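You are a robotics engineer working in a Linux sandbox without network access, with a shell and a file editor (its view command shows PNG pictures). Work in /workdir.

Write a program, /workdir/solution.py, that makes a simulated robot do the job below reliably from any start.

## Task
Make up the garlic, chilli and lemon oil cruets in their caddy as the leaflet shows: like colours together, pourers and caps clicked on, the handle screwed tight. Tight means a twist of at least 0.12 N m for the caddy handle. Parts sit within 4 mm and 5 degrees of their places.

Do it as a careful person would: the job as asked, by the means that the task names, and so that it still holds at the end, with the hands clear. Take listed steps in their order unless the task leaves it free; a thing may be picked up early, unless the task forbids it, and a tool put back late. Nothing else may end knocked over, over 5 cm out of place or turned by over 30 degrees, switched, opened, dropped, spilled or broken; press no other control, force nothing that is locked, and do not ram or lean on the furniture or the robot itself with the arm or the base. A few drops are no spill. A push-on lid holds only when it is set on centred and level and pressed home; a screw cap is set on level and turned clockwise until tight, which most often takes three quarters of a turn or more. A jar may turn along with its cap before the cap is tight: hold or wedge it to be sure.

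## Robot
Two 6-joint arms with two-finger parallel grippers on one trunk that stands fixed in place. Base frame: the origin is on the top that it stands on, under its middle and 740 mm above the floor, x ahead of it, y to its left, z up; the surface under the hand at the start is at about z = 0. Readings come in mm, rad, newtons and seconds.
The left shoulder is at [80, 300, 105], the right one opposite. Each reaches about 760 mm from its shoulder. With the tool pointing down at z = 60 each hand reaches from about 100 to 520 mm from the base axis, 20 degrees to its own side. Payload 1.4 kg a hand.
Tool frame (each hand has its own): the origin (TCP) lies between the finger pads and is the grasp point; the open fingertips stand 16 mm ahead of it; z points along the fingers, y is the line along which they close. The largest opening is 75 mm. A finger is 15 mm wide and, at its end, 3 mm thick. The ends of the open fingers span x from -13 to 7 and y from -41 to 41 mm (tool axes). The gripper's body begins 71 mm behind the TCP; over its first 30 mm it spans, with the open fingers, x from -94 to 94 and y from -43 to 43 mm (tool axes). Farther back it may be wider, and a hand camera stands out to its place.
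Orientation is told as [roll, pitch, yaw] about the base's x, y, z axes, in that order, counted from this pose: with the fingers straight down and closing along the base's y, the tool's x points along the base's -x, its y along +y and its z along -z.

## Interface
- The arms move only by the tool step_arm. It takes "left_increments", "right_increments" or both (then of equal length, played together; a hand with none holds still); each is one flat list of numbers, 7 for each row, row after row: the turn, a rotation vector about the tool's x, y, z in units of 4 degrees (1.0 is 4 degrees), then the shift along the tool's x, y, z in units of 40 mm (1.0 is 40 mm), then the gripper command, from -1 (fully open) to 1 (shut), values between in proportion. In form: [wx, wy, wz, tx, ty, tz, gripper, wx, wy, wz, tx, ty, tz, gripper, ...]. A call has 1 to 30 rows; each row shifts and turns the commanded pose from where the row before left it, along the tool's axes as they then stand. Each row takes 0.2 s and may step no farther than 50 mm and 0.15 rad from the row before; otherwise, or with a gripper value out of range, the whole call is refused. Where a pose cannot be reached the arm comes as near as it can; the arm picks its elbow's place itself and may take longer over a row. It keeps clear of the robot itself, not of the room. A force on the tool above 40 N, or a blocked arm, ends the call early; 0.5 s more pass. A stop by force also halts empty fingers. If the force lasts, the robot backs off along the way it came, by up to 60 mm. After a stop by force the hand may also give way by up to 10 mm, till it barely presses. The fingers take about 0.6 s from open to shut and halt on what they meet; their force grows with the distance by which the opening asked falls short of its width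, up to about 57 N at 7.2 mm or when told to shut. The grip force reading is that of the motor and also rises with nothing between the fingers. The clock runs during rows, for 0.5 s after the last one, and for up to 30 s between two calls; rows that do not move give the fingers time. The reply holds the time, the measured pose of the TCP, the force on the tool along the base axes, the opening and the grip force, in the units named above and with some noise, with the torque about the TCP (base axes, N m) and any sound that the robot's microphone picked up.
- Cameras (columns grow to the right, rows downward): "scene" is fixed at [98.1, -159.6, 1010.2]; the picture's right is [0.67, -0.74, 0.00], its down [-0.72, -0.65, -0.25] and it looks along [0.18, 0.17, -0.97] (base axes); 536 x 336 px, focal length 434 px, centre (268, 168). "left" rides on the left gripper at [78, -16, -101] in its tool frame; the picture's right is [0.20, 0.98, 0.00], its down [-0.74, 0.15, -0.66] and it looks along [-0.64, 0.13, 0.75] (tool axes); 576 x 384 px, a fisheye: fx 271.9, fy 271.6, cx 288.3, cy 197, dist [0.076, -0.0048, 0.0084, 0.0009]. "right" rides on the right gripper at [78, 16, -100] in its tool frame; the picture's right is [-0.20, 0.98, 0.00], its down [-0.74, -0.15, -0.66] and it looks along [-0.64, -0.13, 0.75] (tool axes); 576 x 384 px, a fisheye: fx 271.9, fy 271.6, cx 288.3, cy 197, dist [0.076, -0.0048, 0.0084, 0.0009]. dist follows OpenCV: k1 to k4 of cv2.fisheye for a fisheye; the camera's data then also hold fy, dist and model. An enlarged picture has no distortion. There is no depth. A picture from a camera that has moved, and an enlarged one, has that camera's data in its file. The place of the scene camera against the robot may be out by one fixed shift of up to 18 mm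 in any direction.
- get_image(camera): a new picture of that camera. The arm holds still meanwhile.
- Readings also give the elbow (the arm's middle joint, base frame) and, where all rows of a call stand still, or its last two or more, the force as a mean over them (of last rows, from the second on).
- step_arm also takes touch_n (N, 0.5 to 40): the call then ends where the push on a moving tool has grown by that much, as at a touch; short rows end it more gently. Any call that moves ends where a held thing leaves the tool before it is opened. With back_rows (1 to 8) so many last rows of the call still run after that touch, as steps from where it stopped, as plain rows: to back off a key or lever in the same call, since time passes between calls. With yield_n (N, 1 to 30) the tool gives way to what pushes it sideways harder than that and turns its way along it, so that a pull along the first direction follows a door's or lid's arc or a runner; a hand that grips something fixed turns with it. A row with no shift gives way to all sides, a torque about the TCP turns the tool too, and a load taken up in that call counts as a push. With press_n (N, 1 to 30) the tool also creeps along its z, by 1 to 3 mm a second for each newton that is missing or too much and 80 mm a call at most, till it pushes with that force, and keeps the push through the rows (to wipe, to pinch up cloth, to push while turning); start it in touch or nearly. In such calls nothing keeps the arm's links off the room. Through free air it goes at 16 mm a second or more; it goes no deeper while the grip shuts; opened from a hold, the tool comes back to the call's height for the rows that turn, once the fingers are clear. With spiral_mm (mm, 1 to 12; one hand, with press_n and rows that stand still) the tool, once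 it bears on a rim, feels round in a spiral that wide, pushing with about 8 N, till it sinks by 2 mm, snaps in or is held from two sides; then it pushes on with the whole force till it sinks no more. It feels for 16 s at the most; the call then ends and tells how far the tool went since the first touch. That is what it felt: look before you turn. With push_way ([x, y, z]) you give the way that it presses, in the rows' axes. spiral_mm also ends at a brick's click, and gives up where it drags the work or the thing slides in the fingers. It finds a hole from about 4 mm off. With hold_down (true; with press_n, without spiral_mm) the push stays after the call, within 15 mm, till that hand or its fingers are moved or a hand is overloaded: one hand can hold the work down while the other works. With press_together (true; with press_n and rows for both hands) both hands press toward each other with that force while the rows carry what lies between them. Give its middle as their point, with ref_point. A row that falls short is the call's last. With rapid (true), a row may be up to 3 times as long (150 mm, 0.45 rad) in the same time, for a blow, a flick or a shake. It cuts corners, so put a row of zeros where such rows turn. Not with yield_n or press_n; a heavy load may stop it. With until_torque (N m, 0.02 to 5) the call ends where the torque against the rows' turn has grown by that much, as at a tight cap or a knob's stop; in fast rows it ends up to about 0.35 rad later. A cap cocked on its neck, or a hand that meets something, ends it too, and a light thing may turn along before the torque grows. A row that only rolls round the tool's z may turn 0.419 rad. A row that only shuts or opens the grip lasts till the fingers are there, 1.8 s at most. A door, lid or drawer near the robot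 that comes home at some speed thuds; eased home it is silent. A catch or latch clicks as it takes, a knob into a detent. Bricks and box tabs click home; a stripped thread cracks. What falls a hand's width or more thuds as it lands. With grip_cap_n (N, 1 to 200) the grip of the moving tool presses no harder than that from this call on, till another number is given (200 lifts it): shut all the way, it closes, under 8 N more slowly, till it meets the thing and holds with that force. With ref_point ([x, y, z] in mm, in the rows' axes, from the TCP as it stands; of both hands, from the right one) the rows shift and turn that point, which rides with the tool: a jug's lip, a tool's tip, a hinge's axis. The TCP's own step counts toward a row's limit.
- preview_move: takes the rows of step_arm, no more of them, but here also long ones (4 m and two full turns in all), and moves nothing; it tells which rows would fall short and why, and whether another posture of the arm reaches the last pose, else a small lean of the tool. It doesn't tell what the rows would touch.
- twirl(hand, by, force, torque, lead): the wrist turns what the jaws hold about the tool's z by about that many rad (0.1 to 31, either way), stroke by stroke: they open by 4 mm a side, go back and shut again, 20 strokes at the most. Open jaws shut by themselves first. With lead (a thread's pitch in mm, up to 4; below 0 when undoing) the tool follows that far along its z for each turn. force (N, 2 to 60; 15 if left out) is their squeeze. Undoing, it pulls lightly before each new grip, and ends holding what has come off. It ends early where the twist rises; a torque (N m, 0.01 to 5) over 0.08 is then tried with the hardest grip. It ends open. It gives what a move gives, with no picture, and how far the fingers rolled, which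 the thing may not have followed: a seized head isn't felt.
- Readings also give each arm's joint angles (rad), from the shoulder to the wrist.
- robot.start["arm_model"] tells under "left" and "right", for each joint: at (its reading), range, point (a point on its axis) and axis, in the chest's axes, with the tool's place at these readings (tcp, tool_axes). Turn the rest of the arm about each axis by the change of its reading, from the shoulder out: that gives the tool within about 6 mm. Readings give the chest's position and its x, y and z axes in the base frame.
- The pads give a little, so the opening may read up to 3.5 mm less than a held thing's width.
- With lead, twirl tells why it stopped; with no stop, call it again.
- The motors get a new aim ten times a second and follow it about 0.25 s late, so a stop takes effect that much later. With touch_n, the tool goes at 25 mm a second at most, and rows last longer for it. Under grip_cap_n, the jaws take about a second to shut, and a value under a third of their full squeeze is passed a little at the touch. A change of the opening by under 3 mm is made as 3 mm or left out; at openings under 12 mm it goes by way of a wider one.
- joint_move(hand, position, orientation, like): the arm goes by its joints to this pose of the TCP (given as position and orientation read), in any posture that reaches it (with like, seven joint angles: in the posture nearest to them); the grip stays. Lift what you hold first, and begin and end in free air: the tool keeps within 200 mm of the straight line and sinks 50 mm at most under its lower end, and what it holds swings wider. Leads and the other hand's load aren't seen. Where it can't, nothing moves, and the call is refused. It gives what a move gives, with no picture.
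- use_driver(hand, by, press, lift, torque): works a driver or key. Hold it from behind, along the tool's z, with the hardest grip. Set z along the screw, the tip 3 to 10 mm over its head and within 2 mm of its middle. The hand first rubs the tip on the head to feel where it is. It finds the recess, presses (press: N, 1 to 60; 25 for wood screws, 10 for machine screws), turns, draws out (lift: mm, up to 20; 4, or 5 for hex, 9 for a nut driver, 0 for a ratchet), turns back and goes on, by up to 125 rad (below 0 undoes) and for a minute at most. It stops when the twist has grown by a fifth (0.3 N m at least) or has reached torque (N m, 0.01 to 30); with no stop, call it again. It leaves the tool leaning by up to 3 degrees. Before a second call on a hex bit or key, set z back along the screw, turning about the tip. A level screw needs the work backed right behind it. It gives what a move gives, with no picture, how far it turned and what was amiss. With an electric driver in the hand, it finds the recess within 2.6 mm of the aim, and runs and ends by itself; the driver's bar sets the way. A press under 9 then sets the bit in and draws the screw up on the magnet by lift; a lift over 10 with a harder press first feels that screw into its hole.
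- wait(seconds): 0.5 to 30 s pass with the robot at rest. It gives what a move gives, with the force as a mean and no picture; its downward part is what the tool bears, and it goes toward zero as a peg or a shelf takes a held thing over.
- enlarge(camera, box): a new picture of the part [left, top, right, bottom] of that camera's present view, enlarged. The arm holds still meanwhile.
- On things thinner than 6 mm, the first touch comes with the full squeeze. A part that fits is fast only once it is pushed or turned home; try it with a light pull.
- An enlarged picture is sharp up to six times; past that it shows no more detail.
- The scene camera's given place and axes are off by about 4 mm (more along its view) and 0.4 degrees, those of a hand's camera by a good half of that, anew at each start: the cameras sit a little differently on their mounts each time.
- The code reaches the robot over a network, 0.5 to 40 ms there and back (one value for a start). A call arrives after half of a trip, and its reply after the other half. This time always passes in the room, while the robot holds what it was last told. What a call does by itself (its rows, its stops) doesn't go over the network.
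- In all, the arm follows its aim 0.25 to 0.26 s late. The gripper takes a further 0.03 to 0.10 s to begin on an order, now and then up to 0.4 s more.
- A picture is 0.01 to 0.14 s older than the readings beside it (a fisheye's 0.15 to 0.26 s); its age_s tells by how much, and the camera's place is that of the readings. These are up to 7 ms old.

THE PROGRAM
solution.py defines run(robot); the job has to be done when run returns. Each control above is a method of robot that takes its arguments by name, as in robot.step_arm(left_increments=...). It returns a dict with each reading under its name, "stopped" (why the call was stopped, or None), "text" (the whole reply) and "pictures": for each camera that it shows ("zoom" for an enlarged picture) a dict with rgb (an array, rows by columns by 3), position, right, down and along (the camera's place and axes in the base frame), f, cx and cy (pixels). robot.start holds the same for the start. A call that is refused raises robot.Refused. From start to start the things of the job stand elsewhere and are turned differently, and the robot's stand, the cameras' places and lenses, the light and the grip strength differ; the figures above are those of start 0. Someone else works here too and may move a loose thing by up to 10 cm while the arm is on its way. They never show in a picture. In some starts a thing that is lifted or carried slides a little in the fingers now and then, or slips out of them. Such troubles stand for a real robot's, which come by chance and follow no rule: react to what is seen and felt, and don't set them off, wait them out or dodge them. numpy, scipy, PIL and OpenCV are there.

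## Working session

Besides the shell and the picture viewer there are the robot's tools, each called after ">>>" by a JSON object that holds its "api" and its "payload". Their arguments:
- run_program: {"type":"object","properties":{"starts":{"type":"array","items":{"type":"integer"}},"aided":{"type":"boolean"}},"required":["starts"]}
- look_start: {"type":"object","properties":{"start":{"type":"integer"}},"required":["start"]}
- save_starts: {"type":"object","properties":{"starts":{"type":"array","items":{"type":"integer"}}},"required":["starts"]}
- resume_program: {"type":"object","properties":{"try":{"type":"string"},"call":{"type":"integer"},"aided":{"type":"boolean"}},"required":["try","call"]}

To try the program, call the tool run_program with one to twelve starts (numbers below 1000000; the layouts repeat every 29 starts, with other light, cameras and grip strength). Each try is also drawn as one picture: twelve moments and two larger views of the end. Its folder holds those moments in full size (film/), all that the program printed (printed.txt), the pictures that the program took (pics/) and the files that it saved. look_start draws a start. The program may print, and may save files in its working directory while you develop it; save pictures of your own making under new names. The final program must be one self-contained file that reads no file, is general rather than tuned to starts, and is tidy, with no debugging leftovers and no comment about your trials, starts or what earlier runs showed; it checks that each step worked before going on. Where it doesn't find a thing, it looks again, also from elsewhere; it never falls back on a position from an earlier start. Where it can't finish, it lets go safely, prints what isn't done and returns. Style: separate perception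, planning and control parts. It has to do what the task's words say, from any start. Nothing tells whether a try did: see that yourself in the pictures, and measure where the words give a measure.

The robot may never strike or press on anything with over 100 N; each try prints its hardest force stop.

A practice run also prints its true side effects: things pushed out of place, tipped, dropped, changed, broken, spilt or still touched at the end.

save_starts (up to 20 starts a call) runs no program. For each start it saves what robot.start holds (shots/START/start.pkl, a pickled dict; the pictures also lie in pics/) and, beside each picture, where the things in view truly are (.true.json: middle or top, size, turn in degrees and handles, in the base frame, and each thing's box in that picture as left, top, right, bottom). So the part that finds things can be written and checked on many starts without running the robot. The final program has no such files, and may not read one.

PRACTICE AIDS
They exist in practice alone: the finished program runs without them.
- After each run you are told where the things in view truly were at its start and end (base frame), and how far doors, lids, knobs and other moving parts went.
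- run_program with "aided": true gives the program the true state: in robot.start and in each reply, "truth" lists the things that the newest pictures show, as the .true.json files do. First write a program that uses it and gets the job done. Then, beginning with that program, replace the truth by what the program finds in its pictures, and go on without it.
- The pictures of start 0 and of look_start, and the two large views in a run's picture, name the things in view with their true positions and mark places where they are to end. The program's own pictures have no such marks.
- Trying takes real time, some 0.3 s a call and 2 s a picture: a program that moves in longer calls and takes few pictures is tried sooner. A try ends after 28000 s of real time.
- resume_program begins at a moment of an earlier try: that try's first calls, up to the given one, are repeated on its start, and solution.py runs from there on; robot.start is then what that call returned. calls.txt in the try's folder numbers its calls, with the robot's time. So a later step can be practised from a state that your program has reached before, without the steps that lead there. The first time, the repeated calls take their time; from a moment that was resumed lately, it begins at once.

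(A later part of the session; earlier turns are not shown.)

View /workdir/m.png

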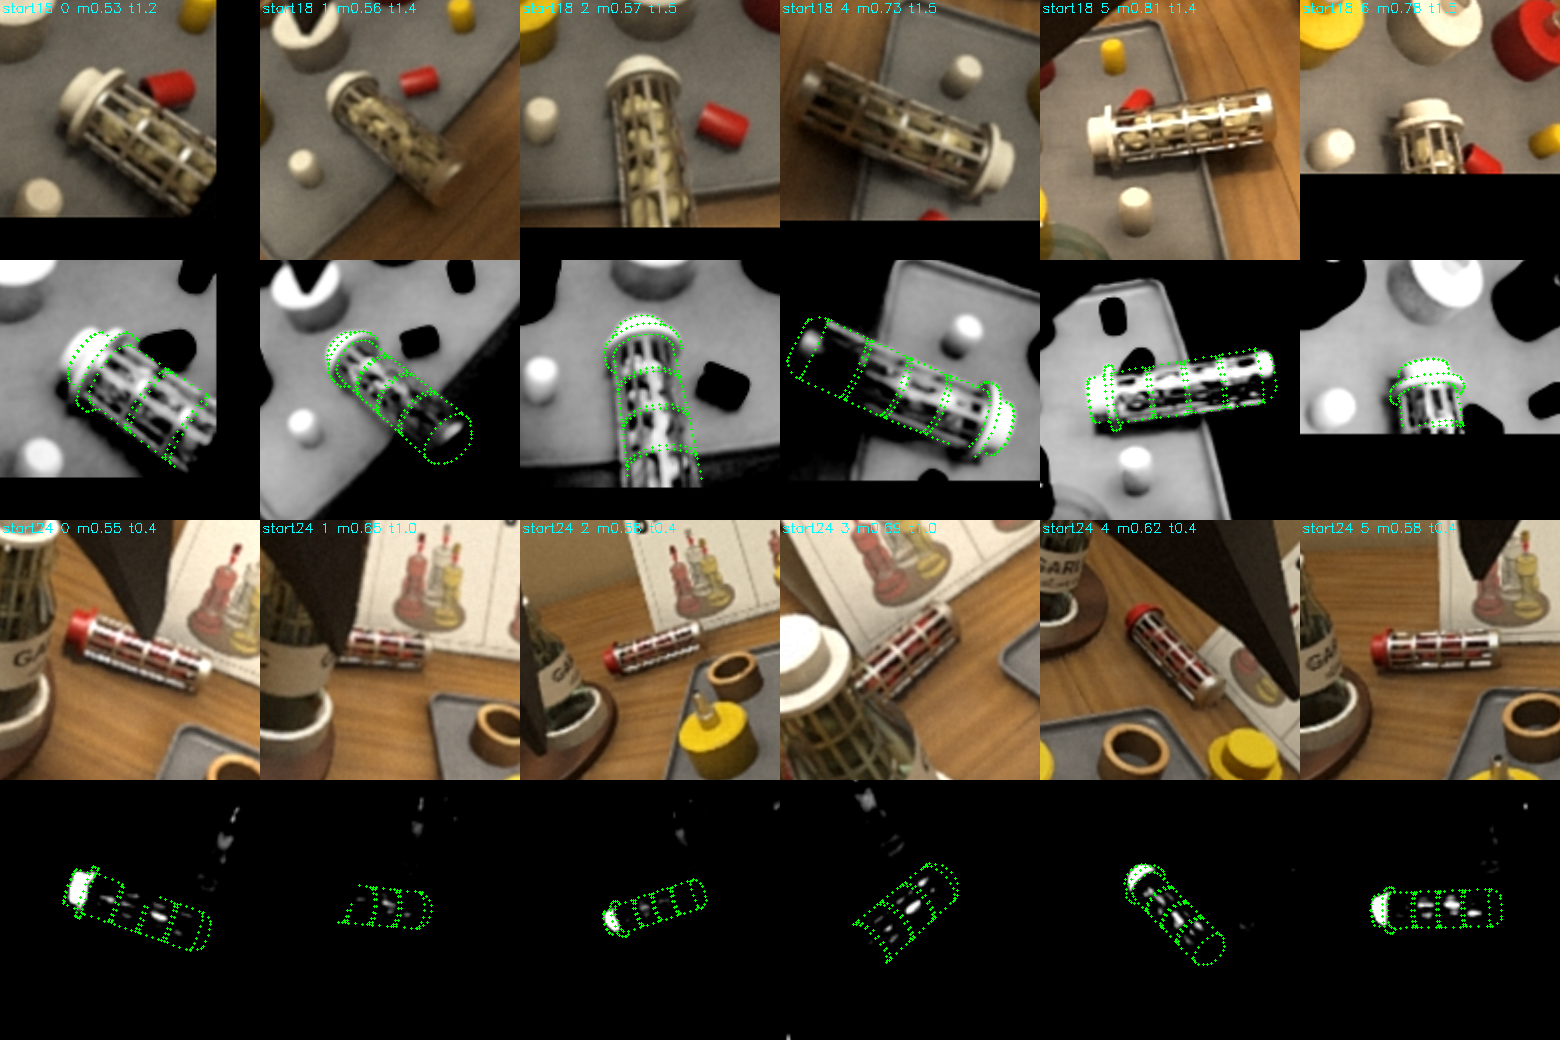

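```bash
cd /workdir && ls && wc -l src/*.py && cat cfg.json && ls runs | tail -12
```

```text
__pycache__
_all.py
bench.py
build.py
cal0.pkl
cal0.py
cal1.pkl
cal1.py
cal2.py
cfg.json
colstat.py
dev.py
e1.py
e10.py
e11.py
e12.py
e13.py
e2.py
e3.py
e4.py
e5.py
e6.py
e7.py
e8.py
e9.py
ed.py
exp.py
exp_drop.py
exp_only.py
fingercal.py
kin.py
lg.sh
m.png
m_a.log
m_b.log
mock.py
mock1.log
mont.py
pics
rect.py
rig.py
runs
shots
showlog.py
solution.py
src
src_bak10
src_bak11
src_bak3
src_bak4
src_bak5
src_bak6
src_bak7
src_bak8
src_bak9
start0
summ.sh
t1.py
t10.py
t11.py
t12.py
t13.py
t14.py
t15.py
t16.py
t17.py
t18.py
t19.py
t2.py
t20.py
t21.py
t22.py
t23.py
t24.py
t25.py
t26.py
t27.py
t28.py
t29.py
t3.py
t30.py
t31.py
t32.py
t33.py
t34.py
t35.py
t36.py
t37.py
t38.py
t39.py
t4.py
t40.py
t41.py
t42.py
t43.py
t44.py
t45.py
t46.py
t47.py
t48.py
t49.py
t5.py
t50.py
t51.py
t52.py
t53.py
t54.py
t55.py
t56.py
t57.py
t58.py
t6.py
t60.py
t61.py
t62.py
t63.py
t64.py
t65.py
t66.py
t67.py
t68.py
t69.py
t7.py
t8.py
t9.py
traycal.py
truth.py
unroll.py
view
vis0.py
   400 src/a_model.py
   418 src/b_see.py
   342 src/c_belief.py
   533 src/d_eyes.py
   658 src/e_plan.py
   197 src/f_control.py
   629 src/g_job.py
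   122 src/z_debug.py
  3299 total
{"drops":["cruet","infuser"],"kinds":["cruet","infuser"]}
035_start247
036_start243
037_start16
037_start17
037_start18
037_start19
038_start281
039_start16
039_start17
039_start18
039_start24
039_start26
```

```bash
cd /workdir && cat src/d_eyes.py
```

```text
# ======================================================================
# Perception: following and finding the parts in pictures
# ======================================================================

SEEN, HIDDEN, MISSING = "seen", "hidden", "missing"
WORK_AREA = np.array([(90.0, -640.0), (480.0, 560.0)])
SCAN_STEP = 3.0
NUDGES = np.array(list(itertools.product((-3, 0, 3), (-3, 0, 3), (0,))))
# Doubts of a guessed pose: of its height (mm), its lean and its heading (degrees).
STANDING, TURNED, SETTLED, FALLEN = (0.3, 0.2, 0), (0.3, 0.2, 20), (2, 3, 10), (6, 12, 12)
Guess = namedtuple("Guess", "likeness merit pose doubt")


def ways_to_try(kind):
    """The longer a part is, the more directions it takes to cover all that it may point in."""
    return 80 + int(height_of(kind) ** 2 / 40)


class Sighting(namedtuple("Sighting", "fit share rates breadth")):
    """A part's fit, the share of it in sight, its rates, and how widely it was sought."""

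    @property
    def merit(self):
        return self.fit.matched - 0.003 * self.fit.surprise

    @property
    def convinces(self):
        """The wider the search, the more of the part has to match."""
        wide = ramp(self.breadth, 1, 4)
        return (self.fit.matched > 0.5 + 0.15 * wide and self.share > 0.15 + 0.15 * wide
                and self.fit.surprise < 25)

    @property
    def is_plain(self):
        """Whether it would do for a thing that shows only a few straight edges."""
        return self.merit > 0.85 and self.share > 0.55

    @property
    def identifies(self):
        """Whether it would do for a part that might be anywhere."""
        return self.merit > 0.63 and self.fit.tinted > 0.35 and self.share > 0.5

    @property
    def likeness(self):
        return self.merit * min(1, self.fit.tinted + 0.3) * self.share ** 0.25


class View:
    """A picture of a hand's camera, held against the belief."""

    def __init__(self, belief, tool, picture):
        self.belief, self.tool, self.picture = belief, tool, picture

    # ---- what should be in sight

    def in_sight(self, points, skip=None):
        """Which points (camera frame) are in the picture and behind no thing but skip."""
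        camera = self.tool.camera
        clear = self.picture.holds(self.picture.project(points)) & (points[:, 2] > 10)
        rays, camera_pose = unit(points), camera.pose
        for tool in self.belief.tools.values():
            into = inverse(tool.pose) @ camera_pose
            clear[clear] = ~gripper_hides(tool.opening, into[:3, 3], apply(into, points[clear]))
        for other in self.belief.found_parts():
            if other is skip:
                continue
            into = inverse(other.pose) @ camera_pose
            middle = apply(inverse(camera_pose), other.middle)
            size = math.hypot(height_of(other.kind), width_of(other.kind)) / 2
            near = clear & (middle @ middle - (rays @ middle) ** 2 < size ** 2)
            if other.kind == "tray":
                clear &= ~rim_hides(into[:3, 3], apply(into, points))
            elif near.any():
                clear[near] = ~thing_hides(other.kind, into[:3, 3], apply(into, points[near]), 0.3)
        return clear

    def outline(self, part, seen_pose):
        """The part's outline that is in sight, and what share of the whole that is."""
        eye = inverse(seen_pose)[:3, 3]
        spacing = np.clip(3 * norm(eye) / self.picture.focal[0],
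                          *np.array([0.04, 0.15]) * width_of(part.kind))
        whole = own_outline(part.kind, part.colour, eye, spacing)
        outline = subset(whole, self.in_sight(apply(seen_pose, whole.points), part))
        return outline, outline.trust.sum() / whole.trust.sum()

    def colour_shown(self, part, seen_pose=None):
        """The colour of what is taken for a part; PLAIN if too little of that faces the camera."""
        if part.colour == PLAIN:
            return PLAIN
        if seen_pose is None:
            seen_pose = inverse(self.tool.camera.pose) @ part.pose
        points, normals, areas = coloured_faces(part.kind)
        eye, seen = inverse(seen_pose)[:3, 3], apply(seen_pose, points)
        areas = areas * ((unit(eye - points) * normals).sum(axis=1) > 0.4)
        areas *= self.in_sight(seen, part) & ~thing_hides(part.kind, eye, points, 1.5)
        if areas.sum() < 0.08:
            return PLAIN
        tints = areas @ sample(self.picture.maps(0.7)[0], self.picture.project(seen)[None])[0]
        vivid = max((RED, YELLOW), key=lambda colour: tints[colour])
        return vivid if tints[vivid] > 0.3 * areas.sum() else WHITE

    def bore_shown(self, part, seen_pose):
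        """How plainly a cap shows its bore, from -1 to 1; 0 if that should not be in sight."""
        facing = unit(inverse(seen_pose)[:3, 3])[2] < -0.3
        rings = [radius * level(angle) for radius in np.arange(2.4, 4.9, 0.6)
                 for angle in np.arange(0, 360, 4) * DEG]
        seen = apply(seen_pose, rings)
        if (part.kind != "cap" or not facing or self.in_sight(seen, part).mean() < 0.8
                or norm(self.picture.pixel_rates(seen[:1])) < 5):
            return 0.0
        shades = sample(self.picture.image, self.picture.project(seen)[None]).reshape(5, 10, -1)
        contrasts = np.ptp(np.log(shades.mean(axis=2) + 6), axis=0)
        return 2 * ramp(np.percentile(contrasts, 30), 0.14, 0.3) - 1

    def likeness(self, part, sighting):
        """Seen end on, the two ends of a cap differ by little but its bore."""
        return sighting.likeness + 0.2 * self.bore_shown(part, sighting.fit.pose)

    # ---- following

    def fit(self, part, search=True):
        """Draws the part's outline onto the picture, near where it is believed to be."""
        seen_pose, rates = self.belief.relation(part, self.tool.camera)
        spread = self.belief.spread(rates)
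        outline, share = self.outline(part, seen_pose)
        if share < 0.15 or len(outline.points) < 14:
            return None
        starts, slack, breadth = [seen_pose], SCAN_STEP + 2, 0.0
        if search:
            starts, slack, breadth = likely_starts(self.picture, seen_pose, outline, spread)
        sightings = [self.fit_from(part, seen_pose, spread, start, slack) for start in starts]
        sightings = [Sighting(*each, rates, breadth) for each in sightings if each]
        return max(sightings, key=lambda each: each.merit, default=None)

    def fit_from(self, part, seen_pose, spread, start, slack):
        """The fit that a search from the pose start ends in, and the share of it in sight."""
        for _ in range(3):
            outline, share = self.outline(part, start)
            if share < 0.15 or len(outline.points) < 14:
                return None
            fit = fit_outline(self.picture, seen_pose, outline, spread, start, slack)
            moved = apply(fit.pose, outline.points) - apply(start, outline.points)
            if np.abs(moved).max() < 1.5:
                break
            start, slack = fit.pose, 1.5
        return fit, share

    def fit_at(self, part, where, spread, slack):
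        """The sighting of a part that is in this pose, give or take a spread; None if hidden."""
        seen_pose = inverse(self.tool.camera.pose) @ where
        outline, share = self.outline(part, seen_pose)
        if share < 0.3 or len(outline.points) < 14:
            return None
        fit = fit_outline(self.picture, seen_pose, outline, spread, seen_pose, slack)
        return Sighting(fit, share, None, 0.0)

    def follow(self, part):
        """Corrects the belief by the part's look; tells whether it was seen, hidden or missing."""
        sighting = self.fit(part)
        if sighting is None:
            return HIDDEN
        if sighting.merit < 0.7:
            before = self.belief.covariance.copy()
            self.doubt(part)
            wider = self.fit(part)
            if (wider and (wider.is_plain if part.kind == "tray" else wider.convinces)
                    and (wider.merit > sighting.merit + 0.1 or not sighting.convinces)):
                sighting = wider
            else:
                self.belief.covariance = before
        if not sighting.convinces:
            return MISSING if sighting.share > 0.4 and sighting.merit < 0.5 else HIDDEN
        self.belief.learn(sighting.rates, sighting.fit.information, sighting.fit.pull)
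        return SEEN

    def doubt(self, part):
        """Allows that the part has been nudged, or has slid in the fingers."""
        if part.seated:
            self.doubt(part.parent)
        elif part.held:
            pinch = self.belief.tools[part.parent.side].pose @ pose(UP * 8)
            self.belief.loosen(part, (4, 0.2, 4), (0.5, 6, 0.5), pinch)
        elif part.parent is not None:
            self.belief.loosen(part, (1.5, 1.5, 3), (2, 2, 0))
        elif part.kind in ("infuser", "handle") and part.upright:
            self.belief.loosen(part, (4, 4, 0.5), (3, 3, 0))
        elif part.upright:
            self.belief.loosen(part, (5, 5, 0), (0, 0, 4))
        else:
            self.belief.loosen(part, (5, 5, 1), (1, 1, 4), pose(part.middle))

    def follow_fingers(self):
        """Corrects the camera's mount by the look of the fingers."""
        seen_pose, rates = self.belief.relation(self.tool, self.tool.camera)
        spread, outline = self.belief.spread(rates), finger_outline(self.tool.opening)
        starts, slack, _ = likely_starts(self.picture, seen_pose, outline, spread)
        fit = fit_outline(self.picture, seen_pose, outline, spread, starts[0], slack)
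        if fit.matched > 0.7 and fit.surprise < 25:
            self.belief.learn(rates, fit.information, fit.pull)
            return True
        return False

    # ---- finding

    def explain_found_parts(self):
        """Keeps the edges of what has been found from being taken for those of something else."""
        for part in self.belief.found_parts():
            seen_pose = inverse(self.tool.camera.pose) @ part.pose
            outline, _ = self.outline(part, seen_pose)
            if len(outline.points):
                uv, normals, _ = edge_pixels(self.picture, seen_pose, outline)
                self.picture.explain(uv, normals,
                                     3.3 * pixels_per_mm(self.picture, seen_pose, outline))

    def spots(self, around, radius, rolled):
        """Points of the table within radius of a place; a part may roll on past the leaflet."""
        low = np.maximum(around[:2] - radius, WORK_AREA[0] - 60)
        high = np.minimum(around[:2] + radius, WORK_AREA[1] + [160 * rolled, 60])
        x, y = np.meshgrid(*(np.arange(a, b, SCAN_STEP) for a, b in zip(low, high)))
        spots = np.column_stack([x.ravel(), y.ravel(), np.zeros(x.size)])
        leaflet = (x > WORK_AREA[1, 0]) & (y < self.belief.tray.middle[1] + 200)
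        return spots[(np.hypot(*(spots - around)[:, :2].T) < radius) & ~leaflet.ravel()]

    def promising(self, kind, colour, rest, spots):
        """Which shifts of the pose rest put a thing's coloured piece on its colour."""
        lathe, to_camera = SHAPES[kind][0], inverse(self.tool.camera.pose)
        radius, height = 0.85 * lathe.profile[:, 0].max(), np.median(lathe.profile[:, 1])
        probes = np.array([radius * level(k * math.pi / 4) + UP * height for k in range(8)])
        points = apply(to_camera @ rest, probes) + (spots @ to_camera[:3, :3].T)[:, None]
        uv = self.picture.project(points)
        inside = (self.picture.holds(uv) & (points[..., 2] > 10)).sum(axis=1) >= 5
        if colour == PLAIN or not inside.any():
            return inside
        tints = self.picture.maps(1.4)[0]
        values = np.concatenate([sample(tints, chunk)[..., colour]
                                 for chunk in np.array_split(uv[inside], 1 + len(uv) // 30000)])
        inside[inside] = np.sort(values, axis=1)[:, -4:].mean(axis=1) > 0.4
        return inside

    def scan(self, kind, colour, rest, spots, pieces=None):
        """The best few matches of a thing in the pose rest, shifted to each spot: (score, pose)."""
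        spots = spots[self.promising(kind, colour, rest, spots)]
        to_camera, scores = inverse(self.tool.camera.pose), np.zeros(len(spots))
        tiles = np.floor(spots[:, :2] / 60) @ [1000, 1]
        for tile in np.unique(tiles):
            chosen = tiles == tile
            middle = spots[chosen].mean(axis=0)
            seen_pose = to_camera @ shifted(rest, middle)
            outline = own_outline(kind, colour, inverse(seen_pose)[:3, 3], 2.5, pieces)
            outline = subset(outline, slice(None, None, 1 + len(outline.points) // 70))
            scores[chosen] = shift_scores(self.picture, seen_pose, outline,
                                          (spots[chosen] - middle) @ to_camera[:3, :3].T, SCAN_STEP)
        best = []
        while len(best) < 4 and len(scores) and scores.max() > 0.2:
            spot = spots[scores.argmax()]
            best.append((scores.max(), shifted(rest, spot)))
            scores[np.linalg.norm(spots - spot, axis=1) < 12] = 0
        return best

    def caddy_guesses(self, spots):
        """Poses of the caddy: a vivid ring is found first, then the turn about that ring."""
        to_camera, guesses = inverse(self.tool.camera.pose), []
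        for colour in (RED, YELLOW):
            for _, ring in self.scan("ring", colour, pose(UP * CADDY_FLOOR), spots)[:2]:
                for turn in np.arange(0, 360, 6) * DEG:
                    guess = ring @ pose(rotation=rot(UP * turn)) @ pose(-ring_place(colour))
                    seen_pose = to_camera @ guess
                    outline = joined([lathe_outline(lathe, inverse(seen_pose)[:3, 3], 8)
                                      for lathe in SHAPES["caddy"][2:]])
                    scores = shift_scores(self.picture, seen_pose, outline,
                                          NUDGES @ to_camera[:3, :3].T, 5)
                    guesses.append((scores.max(), shifted(guess, NUDGES[scores.argmax()])))
        return guesses

    def heads(self, part, spots):
        """The best few places for the head of a fallen part, whichever way it points."""
        kind, matches, heads = part.kind, [], []
        for heading, lean in directions(36, not part.disturbed):
            rest = leaning_pose(kind, np.zeros(3), heading, lean)
            rest = shifted(rest, apply(rest, head_of(kind)) * [-1, -1, 0])
            matches += self.scan(kind, part.colour, rest, spots, pieces=1)
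        eye = self.tool.camera.pose[:3, 3]
        for _, guess in sorted(matches, key=lambda match: -match[0]):
            ray = unit(apply(guess, head_of(kind)) - eye)
            if all(norm(ray - other) > 0.04 for other in heads) and self.is_open(part, guess):
                heads.append(ray)
        return heads[:4]

    def fallen_guesses(self, part, spots):
        """Poses of a fallen part: its head is found first, then the way it points from there."""
        guesses = []
        for ray in self.heads(part, spots):
            ways = directions(ways_to_try(part.kind), not part.disturbed)
            matches = [self.pointing(part, ray, heading, lean) for heading, lean in ways]
            kept = []
            for score, guess in sorted(matches, key=lambda match: -match[0]):
                if len(kept) < 6 and all(guess[:3, 2] @ other[:3, 2] < 0.96 for _, other in kept):
                    kept.append((score, guess))
            guesses += kept
        return guesses

    def pointing(self, part, ray, heading, lean):
        """How well a part matches that points this way, with its head on a ray: (score, pose)."""
        camera, kind = self.tool.camera.pose, part.kind
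        guess = leaning_pose(kind, UP * TRAY_FLOOR / 2, heading, lean)
        to_head = apply(guess, head_of(kind)) - camera[:3, 3]
        seen_pose = inverse(camera) @ shifted(guess, ray * to_head[2] / ray[2] - to_head)
        outline = silhouette(kind, part.colour, inverse(seen_pose)[:3, 3], 2 + height_of(kind) / 30)
        scores = shift_scores(self.picture, seen_pose, outline, NUDGES, 2.5)
        return scores.max(), camera @ shifted(seen_pose, NUDGES[scores.argmax()])

    def is_open(self, part, guess):
        """Whether what is seen at the head of a part in this pose is not the head of another."""
        eye = self.tool.camera.pose[:3, 3]
        far = eye + unit(apply(guess, head_of(part.kind)) - eye) * 2000
        for other in self.belief.found_parts():
            if other.kind in HANDLING and other.colour == part.colour != PLAIN:
                into = inverse(other.pose)
                if lathe_hides(SHAPES[other.kind][0], apply(into, eye), apply(into, [far]), 0)[0]:
                    return False
        return True

    def has_room(self, part, guess, shifts=np.zeros((1, 3))):
        """Whether a part could be there, after each shift, without running into a found thing."""
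        things = Obstacles()
        things.add(pose(), 55, 0, 1000)
        for other in self.belief.found_parts():
            if other.kind in ("caddy", *HANDLING):
                things.add_part(other)
        core = np.array([(*apply(guess, UP * z), 0.3 * radius)
                         for radius, foot, top in BULK[part.kind]
                         for z in np.linspace(foot, top, 5)[1:-1]])
        balls = core + np.column_stack([shifts, np.zeros(len(shifts))])[:, None]
        return things.gaps(balls.reshape(-1, 4)).reshape(len(shifts), -1).min(axis=1) > 0

    def suppose(self, part, guess, doubt):
        """Takes a part to be about in this pose, with a doubt of its height, lean and heading."""
        self.belief.put(part, None, guess)
        height, lean, heading = doubt
        self.belief.loosen(part, (60, 60, height), (lean, lean, heading), pose(part.middle))

    def try_out(self, part, guess, doubt):
        """The sighting of a part that is about in this pose; the belief stays as it is."""
        before = part.parent, part.local, self.belief.covariance.copy()
        self.suppose(part, guess, doubt)
        sighting = self.fit(part, search=False)
        part.parent, part.local, self.belief.covariance = before
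        return sighting

    def adopt(self, part, guess, doubt):
        """Takes a part to be about in this pose, and corrects that by its look."""
        self.suppose(part, guess, doubt)
        sighting = self.fit(part, search=False)
        self.belief.learn(sighting.rates, sighting.fit.information, sighting.fit.pull)

    def guesses(self, part, around, radius):
        """Likely poses of a part, each with its doubt, in groups from the likeliest on."""
        def best(matches, count):
            ranked = [guess for _, guess in sorted(matches, key=lambda match: -match[0])]
            return [guess for guess in ranked
                    if self.has_room(part, guess) and self.is_open(part, guess)][:count]

        spots, last = self.spots(around, radius, part.disturbed), part.pose
        if part.kind == "caddy":
            yield [(last, TURNED)] * part.known
            yield [(guess, TURNED) for guess in best(self.caddy_guesses(spots), 5)]
            return
        yield [(last, SETTLED), (end_for_end(part.kind, last), SETTLED)] * part.known
        spots[:, 2] = TRAY_FLOOR / 2 if part.disturbed else TRAY_FLOOR
        yield [(guess, SETTLED if part.disturbed else STANDING)
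               for guess in best(self.scan(part.kind, part.colour, pose(), spots), 5)]
        if part.disturbed and self.belief.seat_of(part)[0].located:
            seat, entry = self.belief.seat_pose(part), HANDLING[part.kind].entry
            if norm((seat[:3, 3] - around)[:2]) < 40:
                yield [(shifted(seat, UP * rise), SETTLED) for rise in (0, 4, min(entry, 12))]
        if part.disturbed or part.kind == "cap":
            spots[:, 2] = 0
            yield [(guess, FALLEN if part.disturbed else SETTLED)
                   for guess in best(self.fallen_guesses(part, spots), 24)]

    def best_guess(self, part, around, radius):
        """The likeliest pose of a part within radius of a place, or None.

        A pose counts for less the farther off it is, if the part has fallen over in it,
        and if it would have to be propped up.
        """
        best = None
        for group in self.guesses(part, around, radius):
            for guess, doubt in group:
                sighting = self.try_out(part, guess, doubt)
                if not (sighting and sighting.identifies
                        and self.colour_shown(part, sighting.fit.pose) == part.colour):
                    continue
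                where = self.tool.camera.pose @ sighting.fit.pose
                off = norm((apply(where, UP * height_of(part.kind) / 2) - around)[:2])
                likeness = (self.likeness(part, sighting) - 0.04 * (lean_of(where) > 25 * DEG)
                            - 0.06 * math.sin(2 * lean_of(where)) ** 2
                            - 0.1 * (off / max(radius, 150)) ** 2)
                if best is None or likeness > best.likeness:
                    best = Guess(likeness, sighting.merit, guess, doubt)
            if best and best.likeness > 0.82:
                break
        return best

    def find(self, part, around, radius, least):
        """Looks for a part, of at least this likeness, near a place; tells whether it is found."""
        best = self.best_guess(part, around, radius)
        if best and best.likeness > least:
            self.adopt(part, best.pose, best.doubt)
            part.found = True
        return part.found

    def reconsider(self, part):
        """Takes a loose part to lie otherwise, if that matches much better; tells whether so."""
        as_is, before = self.try_out(part, part.pose, SETTLED), part.pose
        part.found = False
        best = self.best_guess(part, part.middle, 15 + height_of(part.kind) / 2)
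        part.found = True
        if not best or as_is and (best.likeness < self.likeness(part, as_is) + 0.05
                                  or part.kind != "cap" and best.merit < as_is.merit):
            return False
        self.adopt(part, best.pose, best.doubt)
        return steps_in(before, spun_like(before, part.pose), 6, 15 * DEG) > 1


class Pool:
    """Views of the place where a part was lost, which are weighed together.

    Between them they tell its pose by its edges, however it is propped up, and even
    where its colour is hidden or tinged by the light.
    """

    STEP, REACH, MARGIN = 4.0, 80, 32
    RISES = np.arange(0, 41, 5.0)

    def __init__(self, part, place):
        self.part, self.views, self.counted = part, [], 0
        self.rests = [leaning_pose(part.kind, place, heading, lean)
                      for heading, lean in directions(ways_to_try(part.kind), False)]
        self.shifts = self.grid(self.REACH) + self.RISES[:, None, None, None] * UP
        self.votes = np.zeros((len(self.rests), *self.shifts.shape[:3]), np.float32)

    def grid(self, reach):
        x, y = np.meshgrid(*[np.arange(-reach, reach + 1, self.STEP)] * 2)
        return np.dstack([x, y, 0 * x])

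    def add(self, view):
        """Keeps a view, with the belief as it stands but for the part."""
        belief = copy.deepcopy(view.belief)
        belief.part(self.part.kind, self.part.colour).found = False
        self.views.append(View(belief, belief.tools[view.tool.side], view.picture))

    def level_scores(self, view, rest, shifts):
        """How well the part matches in the pose rest, after each of a grid of level shifts."""
        to_camera, kind = inverse(view.tool.camera.pose), self.part.kind
        colour = self.part.colour if self.part.colour > WHITE else PLAIN
        scores, quarters = np.zeros(shifts.shape[:2], np.float32), (shifts > 0) @ [1, 2, 0]
        for chosen in (quarters == quarter for quarter in range(4)):
            middle = shifts[chosen].mean(axis=0)
            seen_pose = to_camera @ shifted(rest, middle)
            outline = silhouette(kind, colour, inverse(seen_pose)[:3, 3], 2 + height_of(kind) / 25)
            outline = subset(outline, slice(None, None, 1 + len(outline.points) // 50))
            scores[chosen] = shift_scores(view.picture, seen_pose, outline,
                                          (shifts[chosen] - middle) @ to_camera[:3, :3].T, 3)
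        return scores

    def count(self, view):
        """Adds a view's votes; a pose gets those of the one at half rise that is in line with it."""
        camera, wide = view.tool.camera.pose, self.grid(self.REACH + self.MARGIN)
        view.explain_found_parts()
        shown = {}
        for rest, votes in zip(self.rests, self.votes):
            halfway = shifted(rest, UP * self.RISES.mean())
            origin = apply(halfway, UP * height_of(self.part.kind) / 2)
            middles = origin + self.shifts - UP * self.RISES.mean()
            rays = middles - camera[:3, 3]
            in_line = middles + rays * (origin[2] - middles[..., 2:]) / rays[..., 2:]
            cells = (in_line - origin - wide[0, 0])[..., :2].reshape(len(votes), -1, 2) / self.STEP
            scores = sample(self.level_scores(view, halfway, wide), cells).reshape(votes.shape)
            height = round(origin[2] / 15)
            if height not in shown:
                shown[height] = view.in_sight(apply(inverse(camera), middles.reshape(-1, 3)))
            votes += (scores - 0.1) * shown[height].reshape(votes.shape)
        view.picture.forget_maps()

    def guesses(self, count):
        """For the ways of pointing with the most votes, the best place that has room."""
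        for view in self.views[self.counted:]:
            self.count(view)
        self.counted, matches = len(self.views), []
        for rest, votes in zip(self.rests, self.votes.reshape(len(self.rests), -1)):
            cells = np.argsort(-votes)[:200]
            shifts = self.shifts.reshape(-1, 3)[cells]
            first = self.views[-1].has_room(self.part, rest, shifts).argmax()
            matches.append((votes[cells[first]], shifted(rest, shifts[first])))
        return [guess for _, guess in sorted(matches, key=lambda match: -match[0])[:count]]

    def fit(self, where):
        """The pose near this one that suits all views best: (evidence, pose)."""
        carry, sightings = adjoint(pose(UP * height_of(self.part.kind) / 2)), []
        for shift, turn, slack in ((3, 5, 7), (2, 3, 5), (1, 1.5, 3), (0.5, 0.6, 1.8)):
            spread = carry @ np.diag(np.repeat([shift, turn * DEG], 3) ** 2) @ carry.T
            sightings = [view.fit_at(self.part, where, spread, slack) for view in self.views]
            sightings = [sighting for sighting in sightings if sighting]
            information = np.linalg.inv(spread) + sum(each.fit.information for each in sightings)
            pull = sum((each.fit.pull for each in sightings), np.zeros(6))
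            where = where @ motion(np.linalg.solve(information, pull))
        if lowest_of(self.part.kind, where) < -5 or not self.views[-1].has_room(self.part, where):
            return 0.0, where
        weight = sum(each.share for each in sightings)
        return sum(each.share * each.fit.matched for each in sightings) / max(weight, 2.7), where

    def best_fit(self):
        """The best of many fits, and of those that slide it along or turn it end for end."""
        fits = [self.fit(guess) for guess in self.guesses(50)]
        for _ in range(2):
            where = max(fits, key=lambda fit: fit[0])[1]
            fits += [self.fit(each @ pose(UP * along)) for along in (-18, -9, 0, 9, 18)
                     for each in (where, end_for_end(self.part.kind, where))]
        return max(fits, key=lambda fit: fit[0])

    def find(self):
        """The part's pose, if the views so far make it sure enough; else None."""
        if len(self.views) < 3:
            return None
        evidence, where = self.best_fit()
        shown = {view.colour_shown(self.part, inverse(view.tool.camera.pose) @ where)
                 for view in self.views}
        if evidence > 0.71 - 0.02 * len(self.views) and shown <= {PLAIN, WHITE, self.part.colour}:
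            return where
        return None
```

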